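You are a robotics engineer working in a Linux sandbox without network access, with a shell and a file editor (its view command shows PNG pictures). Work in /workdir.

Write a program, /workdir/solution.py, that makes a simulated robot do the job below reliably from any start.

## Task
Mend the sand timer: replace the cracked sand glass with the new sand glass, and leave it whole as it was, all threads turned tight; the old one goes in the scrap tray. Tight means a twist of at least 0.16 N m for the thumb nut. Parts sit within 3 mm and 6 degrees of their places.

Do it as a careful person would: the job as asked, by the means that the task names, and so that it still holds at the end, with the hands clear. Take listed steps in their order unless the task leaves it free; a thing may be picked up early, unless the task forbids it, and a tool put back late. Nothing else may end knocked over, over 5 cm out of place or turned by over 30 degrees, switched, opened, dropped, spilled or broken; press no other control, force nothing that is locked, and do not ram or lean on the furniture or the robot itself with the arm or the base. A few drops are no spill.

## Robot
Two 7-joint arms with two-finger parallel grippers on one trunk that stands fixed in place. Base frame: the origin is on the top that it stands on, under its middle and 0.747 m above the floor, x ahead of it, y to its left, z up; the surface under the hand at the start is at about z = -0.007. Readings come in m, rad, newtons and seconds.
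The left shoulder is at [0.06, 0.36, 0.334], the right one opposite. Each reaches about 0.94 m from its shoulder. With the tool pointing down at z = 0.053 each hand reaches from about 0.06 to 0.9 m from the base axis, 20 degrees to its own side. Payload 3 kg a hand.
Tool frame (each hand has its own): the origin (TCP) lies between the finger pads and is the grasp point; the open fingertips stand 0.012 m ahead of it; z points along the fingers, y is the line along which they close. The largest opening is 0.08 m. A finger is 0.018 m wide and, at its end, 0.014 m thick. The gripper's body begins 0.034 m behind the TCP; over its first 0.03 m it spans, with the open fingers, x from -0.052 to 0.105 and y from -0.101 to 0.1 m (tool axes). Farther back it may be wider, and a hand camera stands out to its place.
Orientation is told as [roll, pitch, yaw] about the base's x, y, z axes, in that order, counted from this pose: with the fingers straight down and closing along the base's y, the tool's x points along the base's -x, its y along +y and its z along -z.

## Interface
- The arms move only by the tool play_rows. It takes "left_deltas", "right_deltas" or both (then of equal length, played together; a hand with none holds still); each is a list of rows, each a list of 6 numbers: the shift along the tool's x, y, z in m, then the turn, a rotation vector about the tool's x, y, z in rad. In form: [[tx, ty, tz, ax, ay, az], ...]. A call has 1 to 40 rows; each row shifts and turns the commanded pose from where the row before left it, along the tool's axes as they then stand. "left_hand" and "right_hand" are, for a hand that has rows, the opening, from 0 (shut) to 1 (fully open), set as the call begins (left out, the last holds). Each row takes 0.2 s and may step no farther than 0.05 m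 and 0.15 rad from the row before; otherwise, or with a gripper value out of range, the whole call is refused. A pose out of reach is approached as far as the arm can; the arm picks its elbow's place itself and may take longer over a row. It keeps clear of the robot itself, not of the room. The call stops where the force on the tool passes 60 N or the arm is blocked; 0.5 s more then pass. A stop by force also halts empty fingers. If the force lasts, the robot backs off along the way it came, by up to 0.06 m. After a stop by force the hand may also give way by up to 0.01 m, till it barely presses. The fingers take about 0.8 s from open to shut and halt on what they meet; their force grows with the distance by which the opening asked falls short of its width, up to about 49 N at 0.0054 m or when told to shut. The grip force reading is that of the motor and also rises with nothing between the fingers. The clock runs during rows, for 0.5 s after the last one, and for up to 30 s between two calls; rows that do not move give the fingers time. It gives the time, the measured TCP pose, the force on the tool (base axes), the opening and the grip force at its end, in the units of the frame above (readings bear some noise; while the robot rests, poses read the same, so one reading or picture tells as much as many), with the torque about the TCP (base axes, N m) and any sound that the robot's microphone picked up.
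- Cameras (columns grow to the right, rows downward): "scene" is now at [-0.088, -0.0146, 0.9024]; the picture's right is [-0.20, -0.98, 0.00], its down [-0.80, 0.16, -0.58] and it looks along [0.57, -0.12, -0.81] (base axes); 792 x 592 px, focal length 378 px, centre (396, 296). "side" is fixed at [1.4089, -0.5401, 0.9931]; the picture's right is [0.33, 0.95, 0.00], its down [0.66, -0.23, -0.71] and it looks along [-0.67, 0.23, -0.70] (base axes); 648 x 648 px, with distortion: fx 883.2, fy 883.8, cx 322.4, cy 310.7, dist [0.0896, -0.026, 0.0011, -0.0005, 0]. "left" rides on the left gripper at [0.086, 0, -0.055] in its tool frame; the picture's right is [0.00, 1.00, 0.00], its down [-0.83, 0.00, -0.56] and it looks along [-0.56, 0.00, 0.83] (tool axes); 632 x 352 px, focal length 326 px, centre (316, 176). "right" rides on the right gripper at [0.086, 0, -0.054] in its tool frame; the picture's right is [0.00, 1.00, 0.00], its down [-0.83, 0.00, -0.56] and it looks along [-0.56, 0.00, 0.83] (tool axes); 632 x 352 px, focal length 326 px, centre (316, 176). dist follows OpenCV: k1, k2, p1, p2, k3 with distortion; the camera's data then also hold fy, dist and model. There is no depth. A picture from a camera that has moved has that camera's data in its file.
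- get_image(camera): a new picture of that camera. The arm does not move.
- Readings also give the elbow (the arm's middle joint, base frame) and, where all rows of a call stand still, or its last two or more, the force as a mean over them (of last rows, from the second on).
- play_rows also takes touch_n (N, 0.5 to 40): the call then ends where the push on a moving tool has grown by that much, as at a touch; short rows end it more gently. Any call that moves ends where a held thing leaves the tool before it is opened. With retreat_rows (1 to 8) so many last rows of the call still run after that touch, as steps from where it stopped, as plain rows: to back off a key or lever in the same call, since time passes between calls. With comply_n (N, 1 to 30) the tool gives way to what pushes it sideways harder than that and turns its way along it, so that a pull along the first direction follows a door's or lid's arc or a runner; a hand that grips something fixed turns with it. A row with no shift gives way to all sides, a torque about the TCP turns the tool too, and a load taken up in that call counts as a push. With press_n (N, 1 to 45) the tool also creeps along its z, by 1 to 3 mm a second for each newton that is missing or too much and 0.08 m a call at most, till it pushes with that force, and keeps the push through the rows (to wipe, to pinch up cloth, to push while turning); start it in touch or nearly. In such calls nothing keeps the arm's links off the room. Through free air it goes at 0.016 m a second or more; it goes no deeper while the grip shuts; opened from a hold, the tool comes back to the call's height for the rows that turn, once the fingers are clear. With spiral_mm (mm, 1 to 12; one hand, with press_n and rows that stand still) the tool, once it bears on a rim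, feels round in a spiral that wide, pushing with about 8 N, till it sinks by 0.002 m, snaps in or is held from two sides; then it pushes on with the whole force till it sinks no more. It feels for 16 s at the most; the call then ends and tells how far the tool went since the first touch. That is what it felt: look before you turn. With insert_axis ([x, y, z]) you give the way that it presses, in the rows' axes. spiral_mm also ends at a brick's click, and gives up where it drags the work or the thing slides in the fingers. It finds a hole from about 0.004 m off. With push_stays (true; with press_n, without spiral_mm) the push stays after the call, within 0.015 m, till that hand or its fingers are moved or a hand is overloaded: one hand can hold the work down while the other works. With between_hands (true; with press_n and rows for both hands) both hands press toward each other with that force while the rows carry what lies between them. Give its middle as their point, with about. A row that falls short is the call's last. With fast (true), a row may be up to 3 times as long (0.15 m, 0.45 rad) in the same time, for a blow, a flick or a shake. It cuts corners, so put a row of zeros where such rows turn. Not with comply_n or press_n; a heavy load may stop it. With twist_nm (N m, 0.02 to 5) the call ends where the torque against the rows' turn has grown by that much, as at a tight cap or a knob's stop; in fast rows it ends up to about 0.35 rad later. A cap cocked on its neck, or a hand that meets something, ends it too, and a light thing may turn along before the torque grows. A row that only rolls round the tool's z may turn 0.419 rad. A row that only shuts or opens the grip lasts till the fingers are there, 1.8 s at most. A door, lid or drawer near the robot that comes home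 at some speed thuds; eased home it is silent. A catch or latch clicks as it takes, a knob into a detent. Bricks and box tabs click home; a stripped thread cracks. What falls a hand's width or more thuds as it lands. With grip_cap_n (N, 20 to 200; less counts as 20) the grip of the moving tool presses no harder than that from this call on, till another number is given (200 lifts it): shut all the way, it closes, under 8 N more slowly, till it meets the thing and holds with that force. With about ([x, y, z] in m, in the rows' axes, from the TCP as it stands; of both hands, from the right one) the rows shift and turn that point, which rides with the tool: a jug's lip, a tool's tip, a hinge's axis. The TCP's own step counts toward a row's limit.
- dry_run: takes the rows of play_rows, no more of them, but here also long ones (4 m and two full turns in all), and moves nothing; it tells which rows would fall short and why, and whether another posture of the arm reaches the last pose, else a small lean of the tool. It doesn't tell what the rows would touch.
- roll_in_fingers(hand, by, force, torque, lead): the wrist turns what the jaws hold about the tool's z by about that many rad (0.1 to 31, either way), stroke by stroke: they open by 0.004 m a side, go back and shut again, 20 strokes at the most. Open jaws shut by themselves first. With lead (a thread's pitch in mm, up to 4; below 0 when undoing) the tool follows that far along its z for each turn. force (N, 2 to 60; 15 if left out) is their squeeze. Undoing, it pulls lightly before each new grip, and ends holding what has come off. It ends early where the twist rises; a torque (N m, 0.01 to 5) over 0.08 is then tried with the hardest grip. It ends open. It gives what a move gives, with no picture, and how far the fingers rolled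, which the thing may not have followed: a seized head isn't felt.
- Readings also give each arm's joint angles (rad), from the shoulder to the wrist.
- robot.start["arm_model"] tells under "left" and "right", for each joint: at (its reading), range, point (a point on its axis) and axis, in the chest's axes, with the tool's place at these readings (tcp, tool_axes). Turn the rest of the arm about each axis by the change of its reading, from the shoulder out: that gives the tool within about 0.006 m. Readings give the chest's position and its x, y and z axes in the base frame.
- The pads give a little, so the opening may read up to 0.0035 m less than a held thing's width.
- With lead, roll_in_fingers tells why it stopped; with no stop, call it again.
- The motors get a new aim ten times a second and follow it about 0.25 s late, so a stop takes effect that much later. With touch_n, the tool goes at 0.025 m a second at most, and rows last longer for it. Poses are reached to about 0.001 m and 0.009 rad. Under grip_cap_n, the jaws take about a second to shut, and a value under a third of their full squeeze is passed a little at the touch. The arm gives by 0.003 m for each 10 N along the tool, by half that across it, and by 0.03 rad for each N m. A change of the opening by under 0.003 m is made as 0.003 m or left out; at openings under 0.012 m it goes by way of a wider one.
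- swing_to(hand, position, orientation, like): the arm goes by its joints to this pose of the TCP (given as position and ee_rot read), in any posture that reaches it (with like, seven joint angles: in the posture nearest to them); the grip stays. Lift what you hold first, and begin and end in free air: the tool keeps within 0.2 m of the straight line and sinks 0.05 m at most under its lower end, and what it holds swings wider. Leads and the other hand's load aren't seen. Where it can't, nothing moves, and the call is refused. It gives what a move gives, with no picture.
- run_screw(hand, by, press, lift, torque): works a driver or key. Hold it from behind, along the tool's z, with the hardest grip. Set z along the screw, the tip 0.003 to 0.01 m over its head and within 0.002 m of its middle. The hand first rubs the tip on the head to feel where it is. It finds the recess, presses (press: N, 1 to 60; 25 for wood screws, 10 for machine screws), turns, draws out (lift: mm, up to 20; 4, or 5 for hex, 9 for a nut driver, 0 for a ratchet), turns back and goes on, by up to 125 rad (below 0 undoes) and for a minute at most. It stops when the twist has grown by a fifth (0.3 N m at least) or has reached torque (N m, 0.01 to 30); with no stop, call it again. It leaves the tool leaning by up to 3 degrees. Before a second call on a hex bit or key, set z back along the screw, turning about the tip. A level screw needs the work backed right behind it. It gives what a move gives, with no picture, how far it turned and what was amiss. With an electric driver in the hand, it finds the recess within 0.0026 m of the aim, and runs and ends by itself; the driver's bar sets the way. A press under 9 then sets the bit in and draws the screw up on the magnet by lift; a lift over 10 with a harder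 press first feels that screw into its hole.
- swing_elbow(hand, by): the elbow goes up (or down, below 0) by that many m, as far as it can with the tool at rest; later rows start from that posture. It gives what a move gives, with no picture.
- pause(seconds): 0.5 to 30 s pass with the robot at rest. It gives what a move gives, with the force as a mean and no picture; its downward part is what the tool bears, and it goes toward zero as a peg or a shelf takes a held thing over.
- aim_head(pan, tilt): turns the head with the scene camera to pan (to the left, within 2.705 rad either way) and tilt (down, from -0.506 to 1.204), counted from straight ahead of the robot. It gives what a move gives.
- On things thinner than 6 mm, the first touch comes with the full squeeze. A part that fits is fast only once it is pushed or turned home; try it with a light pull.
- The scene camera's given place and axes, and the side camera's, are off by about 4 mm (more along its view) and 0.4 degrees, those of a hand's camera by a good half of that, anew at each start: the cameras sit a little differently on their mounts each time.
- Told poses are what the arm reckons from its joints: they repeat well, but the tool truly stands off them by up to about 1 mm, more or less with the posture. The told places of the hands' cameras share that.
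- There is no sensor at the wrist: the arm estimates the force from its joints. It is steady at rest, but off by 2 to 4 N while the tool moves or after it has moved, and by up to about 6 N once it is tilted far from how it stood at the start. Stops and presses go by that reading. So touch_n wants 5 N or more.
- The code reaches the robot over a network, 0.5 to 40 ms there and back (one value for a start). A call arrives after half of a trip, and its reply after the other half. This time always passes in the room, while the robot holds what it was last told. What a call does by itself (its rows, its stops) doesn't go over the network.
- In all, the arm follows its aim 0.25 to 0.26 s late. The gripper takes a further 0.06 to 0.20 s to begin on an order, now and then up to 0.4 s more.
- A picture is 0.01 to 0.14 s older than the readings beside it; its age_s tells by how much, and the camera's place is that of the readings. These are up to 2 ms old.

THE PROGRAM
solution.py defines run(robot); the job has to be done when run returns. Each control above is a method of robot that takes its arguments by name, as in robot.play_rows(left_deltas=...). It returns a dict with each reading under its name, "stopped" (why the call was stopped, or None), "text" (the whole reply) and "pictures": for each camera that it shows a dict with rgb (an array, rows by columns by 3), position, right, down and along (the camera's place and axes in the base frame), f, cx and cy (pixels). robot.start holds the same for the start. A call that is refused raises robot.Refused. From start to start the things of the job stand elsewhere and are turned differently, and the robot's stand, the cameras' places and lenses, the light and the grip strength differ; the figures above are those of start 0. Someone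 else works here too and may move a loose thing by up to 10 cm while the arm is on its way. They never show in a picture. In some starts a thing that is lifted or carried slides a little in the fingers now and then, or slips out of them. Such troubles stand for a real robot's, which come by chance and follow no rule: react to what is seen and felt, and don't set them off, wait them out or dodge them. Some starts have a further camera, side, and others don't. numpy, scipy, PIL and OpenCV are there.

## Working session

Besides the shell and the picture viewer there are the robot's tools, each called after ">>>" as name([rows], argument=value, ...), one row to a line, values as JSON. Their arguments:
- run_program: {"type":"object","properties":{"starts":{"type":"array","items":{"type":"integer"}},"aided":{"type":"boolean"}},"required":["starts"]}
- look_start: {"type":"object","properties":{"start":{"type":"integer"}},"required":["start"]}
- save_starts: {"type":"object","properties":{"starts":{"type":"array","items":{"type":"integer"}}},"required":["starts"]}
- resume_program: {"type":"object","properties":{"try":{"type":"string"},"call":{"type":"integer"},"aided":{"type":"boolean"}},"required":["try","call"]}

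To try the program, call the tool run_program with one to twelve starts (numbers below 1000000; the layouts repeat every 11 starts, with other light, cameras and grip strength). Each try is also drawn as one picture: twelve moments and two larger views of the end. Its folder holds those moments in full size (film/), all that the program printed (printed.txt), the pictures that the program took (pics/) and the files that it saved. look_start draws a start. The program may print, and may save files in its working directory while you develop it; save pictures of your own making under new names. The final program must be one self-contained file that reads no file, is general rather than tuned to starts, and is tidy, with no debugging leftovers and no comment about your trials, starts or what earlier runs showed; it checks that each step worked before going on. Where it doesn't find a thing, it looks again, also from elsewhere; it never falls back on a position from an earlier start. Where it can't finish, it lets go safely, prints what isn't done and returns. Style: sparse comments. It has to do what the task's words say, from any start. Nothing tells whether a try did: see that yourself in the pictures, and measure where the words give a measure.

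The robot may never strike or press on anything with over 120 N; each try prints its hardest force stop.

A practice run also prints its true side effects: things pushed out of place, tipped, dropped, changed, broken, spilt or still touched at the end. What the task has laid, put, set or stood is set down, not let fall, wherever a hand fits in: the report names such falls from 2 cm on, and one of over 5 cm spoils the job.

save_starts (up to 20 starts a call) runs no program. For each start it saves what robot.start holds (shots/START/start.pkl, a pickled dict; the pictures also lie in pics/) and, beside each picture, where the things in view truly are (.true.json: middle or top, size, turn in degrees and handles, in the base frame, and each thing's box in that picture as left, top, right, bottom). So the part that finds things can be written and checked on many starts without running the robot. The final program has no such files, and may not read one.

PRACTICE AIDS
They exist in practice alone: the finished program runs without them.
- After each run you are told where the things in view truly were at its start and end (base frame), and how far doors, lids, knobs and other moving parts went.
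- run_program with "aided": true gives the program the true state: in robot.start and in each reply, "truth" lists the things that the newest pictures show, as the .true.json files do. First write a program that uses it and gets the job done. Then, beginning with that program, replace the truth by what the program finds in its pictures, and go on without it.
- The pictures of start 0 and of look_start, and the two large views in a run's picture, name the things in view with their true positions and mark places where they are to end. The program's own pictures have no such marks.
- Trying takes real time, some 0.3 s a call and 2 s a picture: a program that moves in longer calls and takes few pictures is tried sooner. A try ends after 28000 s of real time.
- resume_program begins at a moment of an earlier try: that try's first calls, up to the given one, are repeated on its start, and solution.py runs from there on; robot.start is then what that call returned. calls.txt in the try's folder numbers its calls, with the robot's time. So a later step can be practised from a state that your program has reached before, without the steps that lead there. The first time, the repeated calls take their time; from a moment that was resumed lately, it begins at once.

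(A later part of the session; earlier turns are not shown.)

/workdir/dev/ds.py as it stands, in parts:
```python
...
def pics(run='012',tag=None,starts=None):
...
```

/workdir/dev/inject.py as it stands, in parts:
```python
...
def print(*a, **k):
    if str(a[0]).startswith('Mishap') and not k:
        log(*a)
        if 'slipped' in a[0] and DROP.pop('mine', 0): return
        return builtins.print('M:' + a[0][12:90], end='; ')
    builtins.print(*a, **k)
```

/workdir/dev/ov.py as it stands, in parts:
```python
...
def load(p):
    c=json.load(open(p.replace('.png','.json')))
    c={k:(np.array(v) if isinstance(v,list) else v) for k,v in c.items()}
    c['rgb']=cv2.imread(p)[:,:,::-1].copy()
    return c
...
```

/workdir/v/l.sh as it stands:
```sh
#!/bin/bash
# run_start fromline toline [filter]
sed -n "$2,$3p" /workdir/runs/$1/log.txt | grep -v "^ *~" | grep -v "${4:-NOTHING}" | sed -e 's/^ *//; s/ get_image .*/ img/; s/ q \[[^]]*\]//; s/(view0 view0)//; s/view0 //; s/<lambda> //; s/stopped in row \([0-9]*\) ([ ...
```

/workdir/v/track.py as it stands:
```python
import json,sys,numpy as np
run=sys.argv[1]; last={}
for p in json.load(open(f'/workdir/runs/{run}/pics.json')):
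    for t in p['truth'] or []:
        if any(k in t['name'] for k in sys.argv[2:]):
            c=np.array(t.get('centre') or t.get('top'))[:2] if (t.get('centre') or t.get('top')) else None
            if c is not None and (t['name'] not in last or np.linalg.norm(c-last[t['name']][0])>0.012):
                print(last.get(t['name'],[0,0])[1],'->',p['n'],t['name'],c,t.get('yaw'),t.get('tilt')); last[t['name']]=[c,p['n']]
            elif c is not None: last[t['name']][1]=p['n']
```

>>> run_program(starts=[55,56,57,58,59,60,61,62,63,64,65,66], aided=true)

```text
start 55: the program ran to its end; ended at 1919 s after 1319 calls; force stops 0; side effects: none; picture: runs/052_start55/film.png
truly, at the start (base frame, m): timer frame middle [0.501, -0.276, 0.078], turned 107.0 degrees; new sand glass middle [0.351, 0.006, 0.059], turned 42.0 degrees; top plate middle [0.501, -0.276, 0.157], turned 107.0 degrees; thumb nut middle [0.458, -0.289, 0.164], turned 107.0 degrees; thumb nut middle [0.534, -0.306, 0.164], turned 107.0 degrees; thumb nut middle [0.511, -0.232, 0.164], turned 107.0 degrees; cracked sand glass middle [0.501, -0.276, 0.081], turned 107.0 degrees; scrap tray top [0.726, -0.397, -0.003], turned 141.0 degrees; timer leaflet middle [0.331, -0.377, 0.126], turned 131.0 degrees; spares board middle [0.322, 0.069, 0.0], turned 137.0 degrees
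truly, at the end (base frame, m): timer frame middle [0.501, -0.275, 0.078], turned 107.0 degrees; new sand glass middle [0.501, -0.275, 0.081], turned -71.0 degrees; top plate middle [0.501, -0.275, 0.157], turned 107.0 degrees; thumb nut middle [0.458, -0.288, 0.164], turned -9.0 degrees; thumb nut middle [0.533, -0.306, 0.164], turned 28.0 degrees; thumb nut middle [0.511, -0.231, 0.164], turned 60.0 degrees; cracked sand glass middle [0.725, -0.395, 0.055], turned 170.0 degrees; scrap tray top [0.726, -0.397, -0.003], turned 141.0 degrees
M:second thumb nut stands too close to something; secon s84 e0.6 t0/0 r360 z10; secon s80 e0.7 t2/0 r201 z10; secon s93 e0.9 t0/0 r201 z10; M:third thumb nut slipped out of the fingers; third s87 e0.4 t0/0 r323 z10; [] [0.35, 0.32, 0.38]
done 1319 calls 1918.6 s

start 56: the program ran to its end; ended at 1682 s after 1177 calls; force stops 0; side effects: none; picture: runs/052_start56/film.png
truly, at the start (base frame, m): timer frame middle [0.441, -0.2, 0.083], turned 115.0 degrees; new sand glass middle [0.322, -0.063, 0.064], turned 76.0 degrees; top plate middle [0.441, -0.2, 0.161], turned 115.0 degrees; thumb nut middle [0.401, -0.219, 0.168], turned 115.0 degrees; thumb nut middle [0.478, -0.225, 0.168], turned 115.0 degrees; thumb nut middle [0.445, -0.155, 0.168], turned 115.0 degrees; cracked sand glass middle [0.441, -0.2, 0.086], turned 115.0 degrees; scrap tray top [0.67, -0.399, 0.002], turned 137.0 degrees; scrap tray middle [0.67, -0.399, 0.013], turned 137.0 degrees
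truly, at the end (base frame, m): timer frame middle [0.442, -0.199, 0.083], turned 116.0 degrees; new sand glass middle [0.442, -0.2, 0.086], turned -38.0 degrees; top plate middle [0.442, -0.2, 0.161], turned 115.0 degrees; thumb nut middle [0.401, -0.219, 0.168], turned 79.0 degrees; thumb nut middle [0.479, -0.225, 0.168], turned -126.0 degrees; thumb nut middle [0.445, -0.155, 0.168], turned 61.0 degrees; cracked sand glass middle [0.669, -0.398, 0.06], turned 169.0 degrees; scrap tray top [0.67, -0.399, 0.002], turned 137.0 degrees
[] [0.4, 0.34, 0.33]
done 1177 calls 1681.6 s

start 57: the program ran to its end; ended at 2049 s after 1394 calls; force stops 0; side effects: none; picture: runs/052_start57/film.png
truly, at the start (base frame, m): timer frame middle [0.363, 0.07, 0.081], turned 110.0 degrees; new sand glass middle [0.436, 0.281, 0.062], turned -157.0 degrees; top plate middle [0.363, 0.07, 0.159], turned 110.0 degrees; thumb nut middle [0.321, 0.055, 0.166], turned 110.0 degrees; thumb nut middle [0.398, 0.041, 0.166], turned 110.0 degrees; thumb nut middle [0.371, 0.114, 0.166], turned 110.0 degrees; cracked sand glass middle [0.363, 0.07, 0.084], turned 110.0 degrees; scrap tray top [0.39, -0.261, 0.0], turned 54.0 degrees; spares board middle [0.472, 0.321, 0.003], turned 75.0 degrees
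truly, at the end (base frame, m): timer frame middle [0.362, 0.07, 0.081], turned 110.0 degrees; new sand glass middle [0.362, 0.07, 0.084], turned -167.0 degrees; top plate middle [0.362, 0.07, 0.159], turned 110.0 degrees; thumb nut middle [0.32, 0.055, 0.166], turned 135.0 degrees; thumb nut middle [0.397, 0.041, 0.166], turned -20.0 degrees; thumb nut middle [0.37, 0.115, 0.166], turned -20.0 degrees; cracked sand glass middle [0.394, -0.261, 0.058], turned 68.0 degrees; scrap tray top [0.39, -0.261, 0.0], turned 54.0 degrees; polishing cloth middle [0.35, 0.616, 0.023], its own corners [[0.365, 0.6, -0.003], [0.334, 0.709, 0.004], [0.324, 0.558, 0.048], [0.322, 0.499, -0.003]], 19% lying open
M:first thumb nut slipped out of the fingers; first s88 e0.3 t0/0 r223 z10; M:top plate slipped out of the fingers; top p s74 e1.7 t0/0 r1 z163; [] [0.33, 0.22, 0.3]
done 1394 calls 2049.0 s

start 58: the program ran to its end; ended at 1713 s after 1183 calls; force stops 0; side effects: none; picture: runs/052_start58/film.png
truly, at the start (base frame, m): timer frame middle [0.544, 0.058, 0.081], turned 61.0 degrees; new sand glass middle [0.501, 0.269, 0.062], turned -107.0 degrees; top plate middle [0.544, 0.058, 0.16], turned 61.0 degrees; thumb nut middle [0.504, 0.079, 0.167], turned 61.0 degrees; thumb nut middle [0.545, 0.013, 0.167], turned 61.0 degrees; thumb nut middle [0.582, 0.081, 0.167], turned 61.0 degrees; cracked sand glass middle [0.544, 0.058, 0.084], turned 61.0 degrees; scrap tray top [0.497, -0.222, 0.0], turned 103.0 degrees; spares board middle [0.509, 0.312, 0.003], turned 89.0 degrees; scrap tray middle [0.497, -0.222, 0.011], turned 103.0 degrees; timer leaflet middle [0.173, 0.021, 0.129], turned 83.0 degrees
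truly, at the end (base frame, m): timer frame middle [0.542, 0.056, 0.081], turned 61.0 degrees; new sand glass middle [0.542, 0.057, 0.084], turned -47.0 degrees; top plate middle [0.543, 0.057, 0.16], turned 61.0 degrees; thumb nut middle [0.503, 0.078, 0.167], turned -13.0 degrees; thumb nut middle [0.543, 0.011, 0.167], turned 126.0 degrees; thumb nut middle [0.581, 0.08, 0.167], turned -60.0 degrees; cracked sand glass middle [0.503, -0.222, 0.058], turned -51.0 degrees; scrap tray top [0.5, -0.224, 0.0], turned 104.0 degrees; polishing cloth middle [0.352, 0.603, 0.023], its own corners [[0.367, 0.587, -0.003], [0.336, 0.697, 0.004], [0.325, 0.545, 0.049], [0.323, 0.487, -0.003]], 19% lying open
[] [0.33, 0.4, 0.37]
done 1183 calls 1713.0 s

start 59: the program ran to its end; ended at 1915 s after 1282 calls; force stops 0; side effects: none; picture: runs/052_start59/film.png
truly, at the start (base frame, m): timer frame middle [0.36, 0.054, 0.083], turned 123.0 degrees; new sand glass middle [0.42, 0.228, 0.064], turned 56.0 degrees; top plate middle [0.36, 0.054, 0.161], turned 123.0 degrees; thumb nut middle [0.322, 0.03, 0.168], turned 123.0 degrees; thumb nut middle [0.4, 0.034, 0.168], turned 123.0 degrees; thumb nut middle [0.357, 0.099, 0.168], turned 123.0 degrees; cracked sand glass middle [0.36, 0.054, 0.086], turned 123.0 degrees; scrap tray top [0.413, -0.284, 0.002], turned 112.0 degrees; spares board middle [0.439, 0.283, 0.005], turned 97.0 degrees; scrap tray middle [0.413, -0.284, 0.013], turned 112.0 degrees
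truly, at the end (base frame, m): timer frame middle [0.36, 0.054, 0.083], turned 123.0 degrees; new sand glass middle [0.361, 0.055, 0.086], turned 40.0 degrees; top plate middle [0.36, 0.055, 0.161], turned 123.0 degrees; thumb nut middle [0.322, 0.029, 0.168], turned -45.0 degrees; thumb nut middle [0.4, 0.034, 0.168], turned 54.0 degrees; thumb nut middle [0.357, 0.099, 0.168], turned 57.0 degrees; cracked sand glass middle [0.414, -0.284, 0.06], turned 60.0 degrees; scrap tray top [0.413, -0.284, 0.002], turned 112.0 degrees
M:first thumb nut slipped out of the fingers; first s88 e1.5 t0/0 r43 z175; M:new glass slipped out of the fingers; new g s61 e1.8 t0/0 r179 z65; [] [0.39, 0.46, 0.41]
done 1282 calls 1914.9 s

start 60: the program ran to its end; ended at 1887 s after 1290 calls; force stops 0; side effects: none; picture: runs/052_start60/film.png
truly, at the start (base frame, m): timer frame middle [0.472, -0.207, 0.081], turned 170.0 degrees; new sand glass middle [0.343, 0.013, 0.061], turned 110.0 degrees; top plate middle [0.472, -0.207, 0.159], turned 170.0 degrees; thumb nut middle [0.465, -0.252, 0.166], turned 170.0 degrees; thumb nut middle [0.514, -0.191, 0.166], turned 170.0 degrees; thumb nut middle [0.437, -0.178, 0.166], turned 170.0 degrees; cracked sand glass middle [0.472, -0.207, 0.083], turned 170.0 degrees; scrap tray top [0.754, -0.346, -0.001], turned 108.0 degrees; timer leaflet middle [0.278, -0.292, 0.128], turned 137.0 degrees; spares board middle [0.354, 0.063, 0.002], turned 112.0 degrees
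truly, at the end (base frame, m): timer frame middle [0.47, -0.208, 0.081], turned 170.0 degrees; new sand glass middle [0.471, -0.207, 0.083], turned 61.0 degrees; top plate middle [0.469, -0.207, 0.159], turned 170.0 degrees; thumb nut middle [0.462, -0.252, 0.166], turned 161.0 degrees; thumb nut middle [0.512, -0.192, 0.166], turned -57.0 degrees; thumb nut middle [0.435, -0.179, 0.166], turned 115.0 degrees; cracked sand glass middle [0.754, -0.346, 0.057], turned 172.0 degrees; scrap tray top [0.754, -0.346, -0.001], turned 108.0 degrees
M:first thumb nut slipped out of the fingers; first s1.09 e1.5 t179/180 r243 z10; first s68 e0.7 t90/90 r324 z12; first s87 e0.7 t89/90 r324 z12; first s90 e0.5 t0/0 r338 z10; first s95 e0.4 t0/0 r338 z10; [] [0.44, 0.38, 0.35]
done 1290 calls 1887.3 s

start 61: the program ran to its end; ended at 1742 s after 1202 calls; force stops 0; side effects: none; picture: runs/052_start61/film.png
truly, at the start (base frame, m): timer frame middle [0.425, -0.062, 0.077], turned 112.0 degrees; new sand glass middle [0.54, 0.218, 0.058], turned 4.0 degrees; top plate middle [0.424, -0.062, 0.155], turned 112.0 degrees; thumb nut middle [0.383, -0.079, 0.162], turned 112.0 degrees; thumb nut middle [0.46, -0.089, 0.162], turned 112.0 degrees; thumb nut middle [0.431, -0.017, 0.162], turned 112.0 degrees; cracked sand glass middle [0.425, -0.062, 0.08], turned 112.0 degrees; scrap tray top [0.502, -0.276, -0.004], turned 67.0 degrees; scrap tray middle [0.502, -0.276, 0.007], turned 67.0 degrees; timer leaflet middle [0.192, 0.068, 0.125], turned 81.0 degrees
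truly, at the end (base frame, m): timer frame middle [0.425, -0.061, 0.077], turned 112.0 degrees; new sand glass middle [0.424, -0.062, 0.08], turned -114.0 degrees; cork cup middle [0.425, -0.062, 0.136], turned 21.0 degrees; top plate middle [0.425, -0.062, 0.155], turned 112.0 degrees; thumb nut middle [0.384, -0.078, 0.162], turned 117.0 degrees; thumb nut middle [0.461, -0.089, 0.162], turned 54.0 degrees; thumb nut middle [0.431, -0.017, 0.162], turned 16.0 degrees; cracked sand glass middle [0.5, -0.276, 0.054], turned 60.0 degrees; scrap tray top [0.502, -0.276, -0.004], turned 67.0 degrees; polishing cloth middle [0.359, 0.565, 0.019], its own corners [[0.374, 0.549, -0.007], [0.343, 0.658, 0.0], [0.332, 0.507, 0.044], [0.33, 0.448, -0.007]], 19% lying open
[] [0.39, 0.35, 0.42]
done 1202 calls 1742.0 s

start 62: the program ran to its end; ended at 2185 s after 1416 calls; force stops 1, the hardest at 60 N; side effects: none; picture: runs/052_start62/film.png
truly, at the start (base frame, m): timer frame middle [0.499, 0.13, 0.081], turned 133.0 degrees; new sand glass middle [0.411, 0.318, 0.061], turned -158.0 degrees; top plate middle [0.499, 0.13, 0.159], turned 133.0 degrees; thumb nut middle [0.466, 0.099, 0.166], turned 133.0 degrees; thumb nut middle [0.542, 0.117, 0.166], turned 133.0 degrees; thumb nut middle [0.488, 0.174, 0.166], turned 133.0 degrees; cracked sand glass middle [0.499, 0.13, 0.083], turned 133.0 degrees; scrap tray top [0.49, -0.223, -0.001], turned 104.0 degrees; spares board middle [0.44, 0.363, 0.002], turned 88.0 degrees; scrap tray middle [0.49, -0.223, 0.01], turned 104.0 degrees
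truly, at the end (base frame, m): timer frame middle [0.498, 0.129, 0.081], turned 133.0 degrees; new sand glass middle [0.499, 0.129, 0.083], turned -146.0 degrees; top plate middle [0.498, 0.129, 0.159], turned 132.0 degrees; thumb nut middle [0.466, 0.098, 0.166], turned 168.0 degrees; thumb nut middle [0.541, 0.116, 0.166], turned 82.0 degrees; thumb nut middle [0.488, 0.173, 0.166], turned 54.0 degrees; cracked sand glass middle [0.489, -0.224, 0.057], turned 66.0 degrees; scrap tray top [0.49, -0.223, -0.001], turned 104.0 degrees; polishing cloth middle [0.338, 0.627, 0.023], its own corners [[0.353, 0.612, -0.004], [0.319, 0.72, 0.004], [0.312, 0.569, 0.048], [0.311, 0.51, -0.004]], 19% lying open
M:third thumb nut slipped out of the fingers; third s90 e0.8 t89/90 r238 z20; third s64 e0.4 t86/90 r234 z12; third s78 e0.7 t89/90 r234 z12; third s76 e0.9 t89/90 r226 z12; third s71 e0.6 t89/90 r159 z12; third s83 e1.0 t90/90 r159 z12; third s66 e0.8 t91/90 r226 z12; third s81 e0.9 t89/90 r226 z12; third s90 e1.0 t0/0 r234 z10; third s94 e1.1 t0/0 r234 z10; [] [0.42, 0.41, 0.39]
done 1416 calls 2185.3 s

start 63: the program ran to its end; ended at 1690 s after 1190 calls; force stops 0; side effects: none; picture: runs/052_start63/film.png
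truly, at the start (base frame, m): timer frame middle [0.498, -0.215, 0.075], turned 59.0 degrees; new sand glass middle [0.362, -0.012, 0.056], turned -26.0 degrees; top plate middle [0.498, -0.215, 0.154], turned 59.0 degrees; thumb nut middle [0.459, -0.192, 0.161], turned 59.0 degrees; thumb nut middle [0.497, -0.26, 0.161], turned 59.0 degrees; thumb nut middle [0.537, -0.193, 0.161], turned 59.0 degrees; cracked sand glass middle [0.498, -0.215, 0.078], turned 59.0 degrees; scrap tray top [0.661, -0.448, -0.006], turned 126.0 degrees; timer leaflet middle [0.249, -0.305, 0.123], turned 130.0 degrees; spares board middle [0.33, 0.028, -0.003], turned 119.0 degrees
truly, at the end (base frame, m): timer frame middle [0.498, -0.216, 0.075], turned 59.0 degrees; new sand glass middle [0.498, -0.215, 0.078], turned -68.0 degrees; top plate middle [0.498, -0.215, 0.153], turned 59.0 degrees; thumb nut middle [0.459, -0.193, 0.16], turned 0.0 degrees; thumb nut middle [0.497, -0.261, 0.16], turned 9.0 degrees; thumb nut middle [0.537, -0.194, 0.16], turned -16.0 degrees; cracked sand glass middle [0.661, -0.447, 0.052], turned 39.0 degrees; scrap tray top [0.661, -0.448, -0.006], turned 126.0 degrees
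[] [0.35, 0.36, 0.36]
done 1190 calls 1690.2 s

start 64: the program ran to its end; ended at 1797 s after 1232 calls; force stops 0; side effects: none; picture: runs/052_start64/film.png
truly, at the start (base frame, m): timer frame middle [0.448, -0.053, 0.076], turned 48.0 degrees; new sand glass middle [0.372, 0.283, 0.057], turned 82.0 degrees; top plate middle [0.448, -0.053, 0.154], turned 48.0 degrees; thumb nut middle [0.415, -0.023, 0.161], turned 48.0 degrees; thumb nut middle [0.439, -0.097, 0.161], turned 48.0 degrees; thumb nut middle [0.491, -0.039, 0.161], turned 48.0 degrees; cracked sand glass middle [0.448, -0.053, 0.079], turned 48.0 degrees; scrap tray top [0.517, -0.245, -0.005], turned 63.0 degrees; scrap tray middle [0.517, -0.245, 0.006], turned 63.0 degrees
truly, at the end (base frame, m): timer frame middle [0.449, -0.052, 0.076], turned 48.0 degrees; new sand glass middle [0.449, -0.053, 0.079], turned 18.0 degrees; top plate middle [0.448, -0.052, 0.154], turned 48.0 degrees; thumb nut middle [0.415, -0.022, 0.161], turned 26.0 degrees; thumb nut middle [0.439, -0.096, 0.161], turned -15.0 degrees; thumb nut middle [0.491, -0.038, 0.161], turned -7.0 degrees; cracked sand glass middle [0.515, -0.246, 0.053], turned -49.0 degrees; scrap tray top [0.517, -0.245, -0.005], turned 63.0 degrees
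[] [0.42, 0.33, 0.4]
done 1232 calls 1797.0 s

start 65: the program ran to its end; ended at 1994 s after 1333 calls; force stops 0; side effects: none; picture: runs/052_start65/film.png
truly, at the start (base frame, m): timer frame middle [0.503, 0.062, 0.079], turned 133.0 degrees; new sand glass middle [0.433, 0.357, 0.06], turned 76.0 degrees; top plate middle [0.503, 0.062, 0.157], turned 133.0 degrees; thumb nut middle [0.47, 0.031, 0.164], turned 133.0 degrees; thumb nut middle [0.546, 0.049, 0.164], turned 133.0 degrees; thumb nut middle [0.493, 0.106, 0.164], turned 133.0 degrees; cracked sand glass middle [0.503, 0.062, 0.082], turned 133.0 degrees; scrap tray top [0.514, -0.151, -0.002], turned 130.0 degrees; spares board middle [0.418, 0.416, 0.001], turned 95.0 degrees; scrap tray middle [0.514, -0.151, 0.009], turned 130.0 degrees; timer leaflet middle [0.207, 0.016, 0.127], turned 95.0 degrees
truly, at the end (base frame, m): timer frame middle [0.502, 0.061, 0.079], turned 133.0 degrees; new sand glass middle [0.503, 0.061, 0.082], turned -41.0 degrees; cork cup middle [0.503, 0.06, 0.139], turned 136.0 degrees; top plate middle [0.504, 0.061, 0.157], turned 13.0 degrees; thumb nut middle [0.469, 0.03, 0.164], turned 75.0 degrees; thumb nut middle [0.545, 0.048, 0.164], turned 104.0 degrees; thumb nut middle [0.492, 0.105, 0.164], turned 46.0 degrees; cracked sand glass middle [0.515, -0.151, 0.056], turned -160.0 degrees; scrap tray top [0.514, -0.151, -0.002], turned 130.0 degrees
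M:second thumb nut slipped out of the fingers; secon s95 e0.4 t0/0 r376 z10; M:top plate slipped out of the fingers; top p s80 e0.7 t0/0 r361 z13; M:top plate slipped out of the fingers; top p s80 e0.7 t0/0 r360 z13; [] [0.38, 0.35, 0.64]
done 1333 calls 1994.3 s

start 66: the program ran to its end; ended at 1787 s after 1244 calls; force stops 0; side effects: none; picture: runs/052_start66/film.png
truly, at the start (base frame, m): timer frame middle [0.501, -0.276, 0.078], turned 107.0 degrees; new sand glass middle [0.351, 0.006, 0.059], turned 42.0 degrees; top plate middle [0.501, -0.276, 0.157], turned 107.0 degrees; thumb nut middle [0.458, -0.289, 0.164], turned 107.0 degrees; thumb nut middle [0.534, -0.306, 0.164], turned 107.0 degrees; thumb nut middle [0.511, -0.232, 0.164], turned 107.0 degrees; cracked sand glass middle [0.501, -0.276, 0.081], turned 107.0 degrees; scrap tray top [0.726, -0.397, -0.003], turned 141.0 degrees; timer leaflet middle [0.331, -0.377, 0.126], turned 131.0 degrees
truly, at the end (base frame, m): timer frame middle [0.501, -0.276, 0.078], turned 106.0 degrees; new sand glass middle [0.5, -0.276, 0.081], turned -71.0 degrees; top plate middle [0.501, -0.277, 0.157], turned 106.0 degrees; thumb nut middle [0.458, -0.289, 0.164], turned 151.0 degrees; thumb nut middle [0.533, -0.307, 0.164], turned 62.0 degrees; thumb nut middle [0.511, -0.233, 0.164], turned -30.0 degrees; cracked sand glass middle [0.726, -0.396, 0.055], turned 170.0 degrees; scrap tray top [0.726, -0.397, -0.003], turned 141.0 degrees
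M:third thumb nut slipped out of the fingers; third s85 e0.3 t0/0 r44 z177; [] [0.34, 0.28, 0.35]
done 1244 calls 1786.7 s
```

```bash
cd /workdir && cat /tmp/mc.txt; n=$(grep -n "passed\|60 N" runs/052_start62/log.txt | head -1 | cut -d: -f1); echo $n; W=250 v/l.sh 052_start62 $((n-22)) $((n+8))
```

```text
0: 0/5r. 0/18r. 90/19r. 90/14rr. 180/17rr. | 0/9r. 0/21r. 180/15rr. | 90/24rr. 90/23rr. 90/22rr. 68/18r. | 90/5rr. 90/8r. 90/14r. 68/10r. (177s)
1: 0/6r. 0/4r. 90/2r. 90/10r. 180/9rr. | 0/7r. 0/9r. 180/5rr. | 90/9rr. 90/2X 90/7rr. 68/4rr. | 90/6X 90/16rr. 90/23r. 68/2r. (235s)
2: 0/15r. 0/17r. 90/17r. 90/9r. 180/1rr. | 0/10r. 0/15r. 180/12rr. | 90/3X 90/5rr. 90/7r. 68/7r. | 90/5ll. 90/3r. 90/9rr. 68/2ll. (114s)
3: 0/2r. 0/21r. 90/20rr. 90/23r. 180/19rr. | 0/13r. 0/19r. 180/4rr. | 90/6rr. 90/15rr. 90/5rr. 68/13r. | 90/13l. 90/22ll. 90/6ll. 68/10l. (75s)
4: 0/2r. 0/16r. 90/5r. 90/8r. 180/19rr. | 0/12r. 0/16r. 180/13rr. | 90/2X 90/10ll. 90/16rr. 68/16r. | 90/13r. 90/10r. 90/2ll. 68/6r. (46s)
5: 0/16X 0/12r. 90/20X 90/13X 180/22rr. | 0/7r. 0/22r. 180/9rr. | 90/21rr. 90/14r. 90/7X 68/19r. | 90/11rr. 90/24rr. 90/21r. 68/6r. (85s)
6: 0/3r. 0/10r. 90/10rr. 90/18rr. 180/16rr. | 0/12r. 0/1r. 180/0rr. | 90/9r. 90/1r. 90/9r. 68/19r. | 90/19rr. 90/2rr. 90/23rr. 68/21rr. (86s)
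7: 0/14l. 0/4r. 90/9rr. 90/24r. 180/17rr. | 0/22r. 0/2r. 180/2rr. | 90/23rr. 90/9rr. 90/7r. 68/5r. | 90/0ll. 90/0X 90/13l. 68/2l. (32s)
8: 0/7r. 0/1X 90/4r. 90/24X 180/1X | 0/2r. 0/24r. 180/0rr. | 90/22rr. 90/19rr. 90/24r. 68/17r. | 90/14r. 90/3r. 90/24r. 68/21r. (85s)
9: 0/16r. 0/0l. 90/14r. 90/18ll. 180/24rr. | 0/19r. 0/7r. 180/0ll. | 90/13rr. 90/15r. 90/10X 68/14r. | 90/22rr. 90/16r. 90/8rr. 68/22l. (59s)
10: 0/24r. 0/21r. 90/10r. 90/9r. 180/16rr. | 0/22r. 0/6r. 180/19rr. | 90/16r. 90/7r. 90/12r. 68/7rr. | 90/1rr. 90/21l. 90/1rr. 68/19rl. (39s)
2657
1244 [469.8,161.7,173.8] [0.1,-0.1,154.1] F [-1.9,2.6,5.1] Tz0.04 H [-2.1,-0.3,-1.0] o23.1 g39
1245 [469.8,161.7,173.8] [0.1,-0.1,154.1] F [-1.9,2.7,5.5] Tz0.05 H [-2.1,-0.3,-1.0] o23.1 g39
1246 _hand=0.3625 [469.8,161.7,173.7] [0.1,-0.1,154.1] F [0.0,1.3,-0.1] Tz0.06 H [-2.1,-0.4,-0.9] o29.1 g0
. 1247 img
= offset view1247 third n[469.8,161.7,157.6]y0.0 -> [0.0,0.0,0.0] 
1248 [469.7,161.7,171.6] [-0.2,-0.2,64.4] F [-0.9,-0.5,-1.4] Tz0.07 H [-2.1,-0.4,-1.0] o29.1 g0
. 1249 img
= follow third n(view1247 view1249) -> -0.0115 s0.65 rise 1.60 nut [469.9,161.5,157.6]y-105.1 ERR[-0.4,-0.4,-0.7]y-0.1 t0
= nut_rise third n(view1247 view1249) -> 0.001622 
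1250 [469.8,161.8,173.7] [-0.2,-0.2,64.2] F [-1.4,-0.4,-1.6] Tz0.01 H [-2.1,-0.3,-0.9] o29.1 g0
1251 _hand=0 [469.8,161.8,173.6] [-0.2,-0.2,64.2] F [-0.9,-0.1,-1.6] Tz0.01 H [-2.1,-0.4,-1.0] o22.4 g39
1252 [471.2,160.9,173.7] [-0.2,-0.2,64.2] F [-0.7,0.3,1.6] Tz0.03 H [-2.1,-0.3,-1.0] o22.4 g39
1253 [471.3,160.9,173.0] [-0.1,-0.1,154.0] F [-1.9,-0.2,6.2] Tz0.23 H [-2.2,-0.3,-1.0] o22.4 g39
1254 [471.2,161.0,172.9] [-0.1,0.0,154.0] F [1.2,0.7,1.1] Tz0.30 H [-1.9,-0.3,-1.5] o22.4 g39 stopped in row 1 (left hand): the force on the tool passed its limit at 60 N (the readings are from after the 
1255 _hand=0.3625 [471.1,161.0,172.8] [-0.1,0.0,154.0] F [0.6,0.2,1.3] Tz0.31 H [-1.8,-0.3,-1.4] o29.4 g0
. 1256 img
= offset view1256 third n[471.1,161.0,156.9]y0.0 -> [0.5,0.0,0.0] 
1257 [471.0,160.4,173.1] [-0.1,-0.2,64.2] F [-0.5,1.1,0.1] Tz0.06 H [-1.9,-0.3,-1.5] o29.4 g0
. 1258 img
```

```bash
cd /workdir && n=$(grep -n "too close" runs/052_start55/log.txt | head -1 | cut -d: -f1); grep -n "free_place\|> park" runs/052_start55/log.txt | cut -c1-150; W=170 v/l.sh 052_start55 $((n-24)) $((n+2)); cd v; python track.py 052_start58 "scrap tray" | head
```

```text
578:> park first thumb nut
579: = free_place top plate () [420.0,-100.0,-7.2]y69.4
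580: = free_place cup () [500.0,-20.0,-7.2]y36.9
581: = free_place first thumb nut () [720.0,-280.0,-7.2]y-62.7
837:> park second thumb nut
838: = free_place top plate () [420.0,-100.0,-7.2]y80.8
839: = free_place cup () [500.0,-40.0,-7.2]y35.2
840: = free_place second thumb nut () [660.0,-520.0,-7.2]y30.1
1104:> park third thumb nut
1105: = free_place top plate () [420.0,-120.0,-7.2]y78.7
1106: = free_place cup () [480.0,-40.0,-7.2]y25.0
1107: = free_place third thumb nut () [700.0,-540.0,-7.2]y-50.9
1166:> park top plate
1167: = free_place top plate () [420.0,-120.0,-7.2]y78.7
1230:> park cup
1231: = free_place cup () [480.0,-40.0,-7.2]y25.0
1869:   = free_place second thumb nut ([2.1,-0.0,20.6]y0.0t20.0) [400.0,-100.0,-7.2]y70.9
. 813 img
= follow first n(view811 view813) -> -0.006831 s0.64 rise 0.20 nut [547.0,-276.0,154.0]y-4.4 ERR[0.1,-0.6,0.1]y0.6 t0
= nut_rise first n(view811 view813) -> 9.678e-05 
814 [546.6,-275.8,214.0] [0.2,0.1,-170.5] F [0.6,0.1,-0.7] Tz0.01 H [-2.0,4.5,-0.1] o29.0 g0
> screw_on second thumb nut
> take second thumb nut
815 _hand=0.4375 [546.7,-275.8,214.1] [0.2,0.0,-170.5] F [0.6,0.1,-0.7] Tz0.03 H [-2.1,4.4,-0.1] o35.0 g0
816 [546.6,-275.8,214.1] [0.2,0.0,-170.5] F [0.6,0.2,-0.7] Tz0.00 H [-2.1,4.4,-0.1] o35.0 g0
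. 817 swing_to right [-0.12,0.01,0.29,2.39,-0.01,0.74,-3.13]
. 818 swing_to right [-0.12,0.01,0.29,2.39,-0.01,0.74,-3.13]
. 819 swing_to right [-0.12,0.01,0.29,2.39,-0.01,0.74,-3.13]
. 820 swing_to right [-0.12,0.01,0.29,2.39,-0.01,0.74,-3.13]
821 [661.0,-519.6,88.8] [0.1,-0.1,-80.2] F [0.4,1.4,0.6] Tz0.03 H [-2.0,4.5,-0.1] o35.0 g0
. 822 swing_to right [-0.24,0.57,-0.02,1.94,0.01,0.64,1.13]
823 [660.4,-519.6,69.5] [-0.2,-0.1,-80.1] F [0.8,1.6,0.1] Tz0.01 H [-1.9,4.5,-0.1] o35.0 g0
. 824 img
= recognise view824 second n0.008 -> False s0.01 [660.8,-520.0,-7.2]y100.8
= recognise view824 second n0.04 -> True s0.76 [701.3,-540.8,-7.2]y100.8
Mishap: the second nstands too close to something
825 [660.3,-519.6,69.5] [-0.2,-0.1,-80.1] F [0.8,1.6,0.1] Tz0.02 H [-1.9,4.4,-0.1] o35.0 g0
0 -> 3 scrap tray [ 0.497 -0.222] 103.0 None
```

```bash
cd /workdir && grep "passed its limit" runs/052_start62/log.txt | cut -c200-600; n=$(grep -n "> screw_on third" runs/052_start62/log.txt | tail -1 | cut -d: -f1); sed -n "$n,2700p" runs/052_start62/log.txt | grep "follow\|nut_rise\|gauge\|lower" | cut -c1-170 | tail -32;  W=150 v/l.sh 052_start62 2662 2690; grep -n "^125[2-6] " runs/052_start62/calls.txt
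```

```text
ool passed its limit at 60 N (the readings are from after the 
  = lower [520.9,560.2,11.5]y-0.0 -> 0.0002 
  = gauge -> None held [0.1,0.1,-16.2]y71.4t0.5 TRUE [-0.1,0.3,-16.8]t0
  = lower [462.5,164.6,175.3]y64.1t0.5 -> 0.003011 
  = follow third thumb nut (view1202 view1204) -> 0.001788 s0.66 rise 5.35 nut [462.7,164.8,161.3]y-102.8 ERR[-0.3,0.2,-0.7]y0.2 t0
  = nut_rise third thumb nut (view1202 view1204) -> 0.005241 
 = follow third thumb nut (view1211 view1213) -> -0.00557 s0.66 rise 4.60 nut [464.2,164.1,160.6]y-103.1 ERR[0.1,0.3,-0.7]y-0.1 t0
 = nut_rise third thumb nut (view1211 view1213) -> 0.004763 
 = follow third thumb nut (view1220 view1222) -> -0.005738 s0.67 rise 3.85 nut [465.7,163.3,159.9]y-103.4 ERR[-0.7,0.4,-0.7]y-0.4 t0
 = nut_rise third thumb nut (view1220 view1222) -> 0.003825 
 = follow third thumb nut (view1229 view1231) -> -0.008775 s0.66 rise 3.10 nut [467.5,162.5,159.1]y-103.9 ERR[-0.1,0.3,-0.7]y0.1 t0
 = nut_rise third thumb nut (view1229 view1231) -> 0.003061 
 = follow third thumb nut (view1238 view1240) -> -0.009063 s0.67 rise 2.35 nut [468.9,162.2,158.4]y-104.5 ERR[0.0,0.6,-0.7]y-0.5 t0
 = nut_rise third thumb nut (view1238 view1240) -> 0.00235 
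 = follow third thumb nut (view1247 view1249) -> -0.0115 s0.65 rise 1.60 nut [469.9,161.5,157.6]y-105.1 ERR[-0.4,-0.4,-0.7]y-0.1 t0
 = nut_rise third thumb nut (view1247 view1249) -> 0.001622 
 = follow third thumb nut (view1256 view1258) -> -0.06453 s0.73 rise 0.86 nut [470.8,161.5,156.9]y-108.8 ERR[-0.5,0.6,-0.7]y0.2 t0
 = nut_rise third thumb nut (view1256 view1258) -> 0.0009115 
 = follow third thumb nut (view1265 view1267) -> 0.0008036 s0.74 rise 0.20 nut [471.3,161.1,156.2]y-108.8 ERR[-0.1,0.3,-0.7]y0.2 t0
 = nut_rise third thumb nut (view1265 view1267) -> 0.0002434 
= offset view1256 third n[471.1,161.0,156.9]y0.0 -> [0.5,0.0,0.0] 
1257 [471.0,160.4,173.1] [-0.1,-0.2,64.2] F [-0.5,1.1,0.1] Tz0.06 H [-1.9,-0.3,-1.5] o29.4 g0
. 1258 img
= follow third n(view1256 view1258) -> -0.06453 s0.73 rise 0.86 nut [470.8,161.5,156.9]y-108.8 ERR[-0.5,0.6,-0.7]y0.2 t0
= nut_rise third n(view1256 view1258) -> 0.0009115 
1259 [471.1,161.7,173.0] [-0.1,-0.2,64.0] F [-0.9,0.8,-0.1] Tz0.05 H [-1.9,-0.3,-1.4] o29.4 g0
1260 _hand=0 [471.2,161.6,173.0] [0.0,-0.2,64.0] F [-0.1,0.4,-0.2] Tz0.04 H [-1.9,-0.3,-1.5] o23.1 g39
1261 [471.3,161.2,173.0] [0.0,-0.2,64.1] F [-2.0,2.6,5.2] Tz0.06 H [-1.9,-0.3,-1.5] o23.1 g39
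1262 [471.0,161.1,172.5] [-0.1,-0.1,-175.8] F [-1.2,2.5,5.3] Tz0.13 H [-1.8,-0.4,-1.4] o23.1 g39
1263 [471.0,161.1,172.5] [-0.1,-0.1,-175.8] F [-1.2,2.5,5.4] Tz0.13 H [-1.9,-0.3,-1.4] o23.1 g40
1264 _hand=0.3625 [470.9,161.1,172.4] [-0.1,-0.1,-175.8] F [0.2,1.1,-0.1] Tz0.11 H [-1.8,-0.4,-1.4] o29.1 g0
. 1265 img
= offset view1265 third n[470.9,161.1,156.2]y0.0 -> [-0.5,0.0,0.0] 
1266 [471.1,161.1,170.3] [-0.2,0.0,64.5] F [-0.4,0.4,-0.9] Tz0.06 H [-1.9,-0.3,-1.5] o29.1 g0
. 1267 img
= follow third n(view1265 view1267) -> 0.0008036 s0.74 rise 0.20 nut [471.3,161.1,156.2]y-108.8 ERR[-0.1,0.3,-0.7]y0.2 t0
= nut_rise third n(view1265 view1267) -> 0.0002434 
1268 [470.7,161.4,215.3] [-0.2,0.0,64.3] F [-0.4,-0.6,-0.8] Tz0.04 H [-1.9,-0.4,-1.4] o29.1 g0
> steadied third ng -1
> turn_timer -1.873
1252:1252 1943.2 s play_rows
1253:1253 1946.3 s play_rows
1254:1254 1947.0 s play_rows
1255:1255 1947.9 s play_rows
1256:1256 1947.9 s get_image
```

```bash
cd /workdir && cat v/track.py; python - <<'EOF'
import json
P=json.load(open('/workdir/runs/052_start58/pics.json')); last=None
for p in P:
    for t in p['truth'] or []:
        if t['name']=='scrap tray':
            k=(tuple((t.get('centre') or t.get('top'))[:2]),t.get('yaw'))
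            if k!=last: print(prev if last else 0,'->',p['n'],k); last=k
            prev=p['n']
EOF
```

```text
import json,sys,numpy as np
run=sys.argv[1]; last={}
for p in json.load(open(f'/workdir/runs/{run}/pics.json')):
    for t in p['truth'] or []:
        if any(k in t['name'] for k in sys.argv[2:]):
            c=np.array(t.get('centre') or t.get('top'))[:2] if (t.get('centre') or t.get('top')) else None
            if c is not None and (t['name'] not in last or np.linalg.norm(c-last[t['name']][0])>0.012):
                print(last.get(t['name'],[0,0])[1],'->',p['n'],t['name'],c,t.get('yaw'),t.get('tilt')); last[t['name']]=[c,p['n']]
            elif c is not None: last[t['name']][1]=p['n']
0 -> 3 ((0.497, -0.222), 103.0)
574 -> 584 ((0.5, -0.224), 104.0)
```

```bash
cd /workdir && grep -c "passed its limit" runs/0[345]*/log.txt | grep -v ":0"; grep -E "^ *\. (1198|1199|1200|1201|1208|1209|1217|1218|1226|1227|1235|1236|1243|1244|1248|1250|1251|1252|1253|1254|1255|1257) t" runs/052_start62/log.txt | sed 's/  */ /g' | cut -c1-220; W=150 v/l.sh 052_start58 $(grep -n "^ *\. 574 " runs/052_start58/log.txt | cut -d: -f1) $(grep -n "^ *\. 585 " runs/052_start58/log.txt | cut -d: -f1)
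```

```text
runs/046_start51/log.txt:15
runs/052_start62/log.txt:1
 . 1198 t1864 l 2 [0.2,-0.6,0.8] 0.00 > p [462.4,164.3,178.2] [0.0,-0.6,63.9] F [-1.4,1.3,2.8] Tz0.18 H [-2.2,-0.5,-1.0] q [0.31,-0.04,0.14] o22.4 g39
 . 1199 t1867 l 13 [0.2,0.7,0.7] 4.71 > p [463.1,164.6,177.6] [0.0,0.1,153.7] F [0.4,1.6,2.3] Tz0.08 H [-2.1,-0.4,-1.0] q [0.38,-0.03,0.07] o22.4 g39
 . 1200 t1868 l 2 [0.3,-0.1,0.0] 0.00 > p [463.1,164.6,177.6] [0.0,0.0,153.7] F [0.4,1.2,2.6] Tz0.09 H [-2.3,-0.4,-1.0] q [0.38,-0.03,0.07] o22.4 g39
 . 1201 t1869 l 1 [0.0,0.0,0.0] 0.00 _hand=0.3625 > p [462.7,164.3,176.3] [-0.7,0.1,153.7] F [0.4,0.0,0.3] Tz0.17 H [-2.2,-0.3,-1.0] q [0.38,-0.03,0.07] o29.4 g0
 . 1208 t1880 l 13 [-0.0,-0.0,0.7] 4.71 > p [464.0,164.0,177.1] [0.2,0.1,154.1] F [-0.9,1.7,5.1] Tz0.07 H [-2.2,-0.4,-0.9] q [0.34,-0.03,0.12] o23.1 g39
 . 1209 t1881 l 2 [0.7,-0.1,-0.0] 0.00 > p [464.0,164.0,177.1] [0.2,0.1,154.1] F [-1.0,1.8,5.1] Tz0.07 H [-2.1,-0.4,-0.9] q [0.34,-0.03,0.12] o23.1 g39
 . 1217 t1893 l 13 [-0.0,-0.0,0.7] 4.71 > p [465.7,163.5,176.3] [-0.1,0.0,154.1] F [-1.3,0.8,3.4] Tz0.04 H [-2.2,-0.4,-0.9] q [0.30,-0.02,0.15] o22.4 g39
 . 1218 t1894 l 2 [0.8,-0.4,-0.0] 0.00 > p [465.7,163.5,176.3] [-0.1,0.0,154.1] F [-1.2,0.7,3.7] Tz0.04 H [-2.1,-0.5,-1.0] q [0.30,-0.02,0.15] o22.4 g39
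 . 1226 t1906 l 13 [-0.0,-0.0,0.7] 4.71 > p [467.1,162.6,174.9] [0.1,-0.1,154.3] F [-0.4,1.8,4.6] Tz-0.01 H [-2.1,-0.3,-1.0] q [0.28,-0.01,0.18] o23.1 g39
 . 1227 t1907 l 2 [0.9,-0.2,-0.0] 0.00 > p [467.1,162.6,174.9] [0.1,-0.1,154.3] F [-0.6,1.9,4.5] Tz-0.02 H [-2.2,-0.4,-1.0] q [0.28,-0.01,0.18] o23.1 g39
 . 1235 t1920 l 13 [-0.0,-0.0,0.7] 4.71 > p [468.5,162.2,174.5] [-0.2,0.0,154.0] F [-1.8,1.0,4.9] Tz0.04 H [-2.1,-0.4,-1.0] q [0.25,-0.01,0.20] o22.4 g39
 . 1236 t1920 l 2 [0.2,-0.4,-0.0] 0.00 > p [468.5,162.2,174.5] [-0.2,0.0,154.0] F [-2.0,1.2,4.6] Tz0.04 H [-2.0,-0.4,-1.0] q [0.25,-0.01,0.20] o22.4 g40
 . 1243 t1930 l 2 [0.3,-0.8,1.6] 0.00 > p [469.5,161.7,174.6] [0.1,-0.1,64.2] F [-1.8,2.2,3.3] Tz0.09 H [-2.1,-0.4,-0.9] q [0.23,-0.01,0.22] o23.1 g39
 . 1244 t1933 l 13 [-0.0,-0.0,0.7] 4.71 > p [469.8,161.7,173.8] [0.1,-0.1,154.1] F [-1.9,2.6,5.1] Tz0.04 H [-2.1,-0.3,-1.0] q [0.23,-0.00,0.22] o23.1 g39
 . 1248 t1939 l 13 [0.0,0.0,-0.4] -4.71 > p [469.7,161.7,171.6] [-0.2,-0.2,64.4] F [-0.9,-0.5,-1.4] Tz0.07 H [-2.1,-0.4,-1.0] q [0.23,0.00,0.22] o29.1 g0
 . 1250 t1941 l 2 [0.2,-0.2,-2.0] -0.00 > p [469.8,161.8,173.7] [-0.2,-0.2,64.2] F [-1.4,-0.4,-1.6] Tz0.01 H [-2.1,-0.3,-0.9] q [0.23,-0.00,0.22] o29.1 g0
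 . 1251 t1942 l 1 [0.0,0.0,0.0] 0.00 _hand=0 > p [469.8,161.8,173.6] [-0.2,-0.2,64.2] F [-0.9,-0.1,-1.6] Tz0.01 H [-2.1,-0.4,-1.0] q [0.23,-0.00,0.22] o22.4 g39
 . 1252 t1943 l 2 [0.3,-0.8,1.6] 0.00 > p [471.2,160.9,173.7] [-0.2,-0.2,64.2] F [-0.7,0.3,1.6] Tz0.03 H [-2.1,-0.3,-1.0] q [0.23,0.00,0.22] o22.4 g39
 . 1253 t1946 l 13 [-0.0,-0.0,0.7] 4.71 > p [471.3,160.9,173.0] [-0.1,-0.1,154.0] F [-1.9,-0.2,6.2] Tz0.23 H [-2.2,-0.3,-1.0] q [0.21,0.00,0.24] o22.4 g39
 . 1254 t1947 l 2 [0.8,-0.4,-0.0] 0.00 > p [471.2,161.0,172.9] [-0.1,0.0,154.0] F [1.2,0.7,1.1] Tz0.30 H [-1.9,-0.3,-1.5] q [0.21,0.00,0.24] o22.4 g39 stopped in row 1 (left hand): the force on the tool passed its limit 
 . 1255 t1948 l 1 [0.0,0.0,0.0] 0.00 _hand=0.3625 > p [471.1,161.0,172.8] [-0.1,0.0,154.0] F [0.6,0.2,1.3] Tz0.31 H [-1.8,-0.3,-1.4] q [0.21,0.00,0.24] o29.4 g0
 . 1257 t1951 l 13 [0.0,0.0,-0.6] -4.72 > p [471.0,160.4,173.1] [-0.1,-0.2,64.2] F [-0.5,1.1,0.1] Tz0.06 H [-1.9,-0.3,-1.5] q [0.22,0.00,0.23] o29.4 g0
. 574 img
= gauge -> None held [2.5,0.2,-13.8]y-120.1t0.2 TRUE [1.2,-0.3,-13.3]t0
575 [381.3,-182.2,54.9] [0.0,0.0,108.9] F [1.1,-0.4,-0.6] Tz0.16 H [1.0,-0.1,0.3] o46.9 g41
576 [382.0,-182.8,21.8] [-0.2,-0.2,108.8] F [-0.2,-2.6,14.5] Tz0.29 H [0.8,-0.1,0.4] o47.3 g41
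577 [382.2,-183.9,20.5] [-0.7,-0.3,108.5] F [1.3,-8.7,18.5] Tz0.24 H [0.9,-0.1,0.4] o47.3 g41
578 [380.9,-181.8,15.4] [-0.5,-0.4,108.6] F [5.3,-3.3,10.0] Tz0.26 H [0.8,0.0,0.4] o47.3 g41
579 [380.3,-180.7,8.6] [-0.2,-0.2,108.8] F [3.3,-0.2,0.4] Tz0.13 H [0.9,-0.2,0.5] o47.3 g41 TOUCH6
580 [380.2,-180.7,8.6] [-0.2,-0.2,108.8] F [1.8,1.1,0.8] Tz0.19 H [0.9,-0.2,0.6] o47.3 g41 TOUCH3
= lower [381.0,-182.3,5.4]y108.7t0.2 -> 0.003203 
> let_go
581 _hand=0.7125 [380.2,-180.7,8.6] [-0.2,-0.2,108.8] F [1.5,0.8,1.3] Tz0.18 H [0.9,-0.2,0.5] o57.1 g0
582 [380.2,-180.7,8.5] [0.0,-0.1,108.8] F [1.1,1.1,4.5] Tz0.18 H [0.9,-0.1,0.5] o57.1 g0
583 [379.9,-180.7,20.4] [-0.2,-0.2,108.8] F [1.5,1.5,-1.0] Tz0.17 H [0.9,-0.2,0.6] o57.1 g0
. 584 img
= offset view584 cup [379.2,-178.4,-5.2]y-11.3 (0 0.012) -> [0.0,-0.3,0.0] 
= set_down [380.0,-180.0,-4.4]y-11.4 0.004 -> True 
585 [380.1,-180.8,60.2] [-0.2,-0.2,108.8] F [1.8,-1.2,-1.4] Tz0.07 H [0.9,-0.2,0.5] o57.1 g0
```

```bash
cd /workdir && grep "passed its limit" runs/046_start51/log.txt | sed 's/  */ /g' | cut -c1-270 | head -5; grep -l "passed its limit" runs/*/log.txt; grep -n "spot_from_afar\|recognise.*tray\|free_place cup" runs/052_start58/log.txt | cut -c1-150; for r in runs/052_*; do grep -h "spot_from_afar.*tray\|recognise.*tray" $r/log.txt | head -2 | sed 's/.*\[/[/' | tr '\n' ' '; echo; done
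```

```text
 . 1529 t2451 l 4 [0.0,0.0,82.5] -0.00 > p [428.0,39.9,95.8] [0.9,7.6,-119.6] F [-0.5,-0.7,0.7] Tz0.02 H [-0.9,0.2,-0.7] q [0.84,0.28,-0.10] o35.0 g0 stopped in row 4 (left hand): the force on the tool passed its limit at 67 N (the readings are from after the 
Mishap: the left arm was stopped: stopped in row 4 (left hand): the force on the tool passed its limit at 67 N (the readings are from after the stop); the commanded pose is now the measured one
 . 1539 t2465 l 4 [-0.0,-0.0,82.5] -0.00 > p [425.7,37.3,101.2] [1.1,3.8,-119.8] F [-0.9,0.2,1.4] Tz-0.09 H [0.6,-2.0,1.0] q [0.88,0.26,-0.14] o35.0 g0 stopped in row 4 (left hand): the force on the tool passed its limit at 69 N (the readings are from after the 
Mishap: the left arm was stopped: stopped in row 4 (left hand): the force on the tool passed its limit at 69 N (the readings are from after the stop); the commanded pose is now the measured one
 . 1549 t2478 l 4 [-0.3,0.2,82.5] 0.00 > p [427.2,37.0,100.6] [1.2,4.1,-119.1] F [-0.4,-1.1,0.5] Tz-0.03 H [-0.5,1.6,0.2] q [0.94,0.26,-0.20] o35.0 g0 stopped in row 4 (left hand): the force on the tool passed its limit at 70 N (the readings are from after the 
runs/007_start3/log.txt
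runs/008_start3/log.txt
runs/009_start3/log.txt
runs/015_start1/log.txt
runs/024_start12/log.txt
runs/026_start15/log.txt
runs/046_start51/log.txt
runs/052_start62/log.txt
7: = spot_from_afar view0 scrap tray -> [514.8,-225.3,-3.9]y-76.3 
8: = spot_from_afar view0 new glass -> [517.2,269.1,-1.8]y-0.0 
579: = free_place cup () [400.0,120.0,-4.4]y8.0
835: = free_place cup () [380.0,-180.0,-4.4]y108.7
1101: = free_place cup () [380.0,-180.0,-4.4]y108.7
1233: = free_place cup () [380.0,-180.0,-4.4]y108.7
1310:  = recognise view604 scrap tray 0.1 -> True s0.92 [502.2,-223.3,-4.4]y-76.2
[712.8,-402.4,-0.9]y-39.4  [724.3,-396.4,-7.2]y-38.6 
[670.3,-406.7,4.0]y-43.4  [668.9,-399.4,-3.0]y-42.4 
[398.7,-266.0,-1.3]y53.7  [391.7,-262.6,-4.6]y53.8 
[514.8,-225.3,-3.9]y-76.3  [502.2,-223.3,-4.4]y-76.2 
[403.7,-272.9,2.3]y-68.8  [412.6,-284.1,-1.8]y-68.0 
[749.6,-356.0,3.3]y-72.3  [752.5,-346.7,-5.0]y-71.7 
[507.4,-279.9,0.0]y66.5  [500.2,-277.6,-8.2]y67.3 
[483.8,-225.0,-5.3]y-77.3  [525.7,-247.7,-5.0]y-166.8 
[662.9,-442.0,-1.9]y-54.2  [660.0,-447.3,-10.5]y-54.4 
[520.9,-239.6,-2.5]y63.1  [514.0,-246.8,-10.4]y62.6 
[520.7,-154.9,-4.0]y-50.5  [514.0,-151.5,-6.3]y-50.2 
[704.6,-396.3,0.5]y-39.2  [724.2,-396.9,-7.2]y-39.0 
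```

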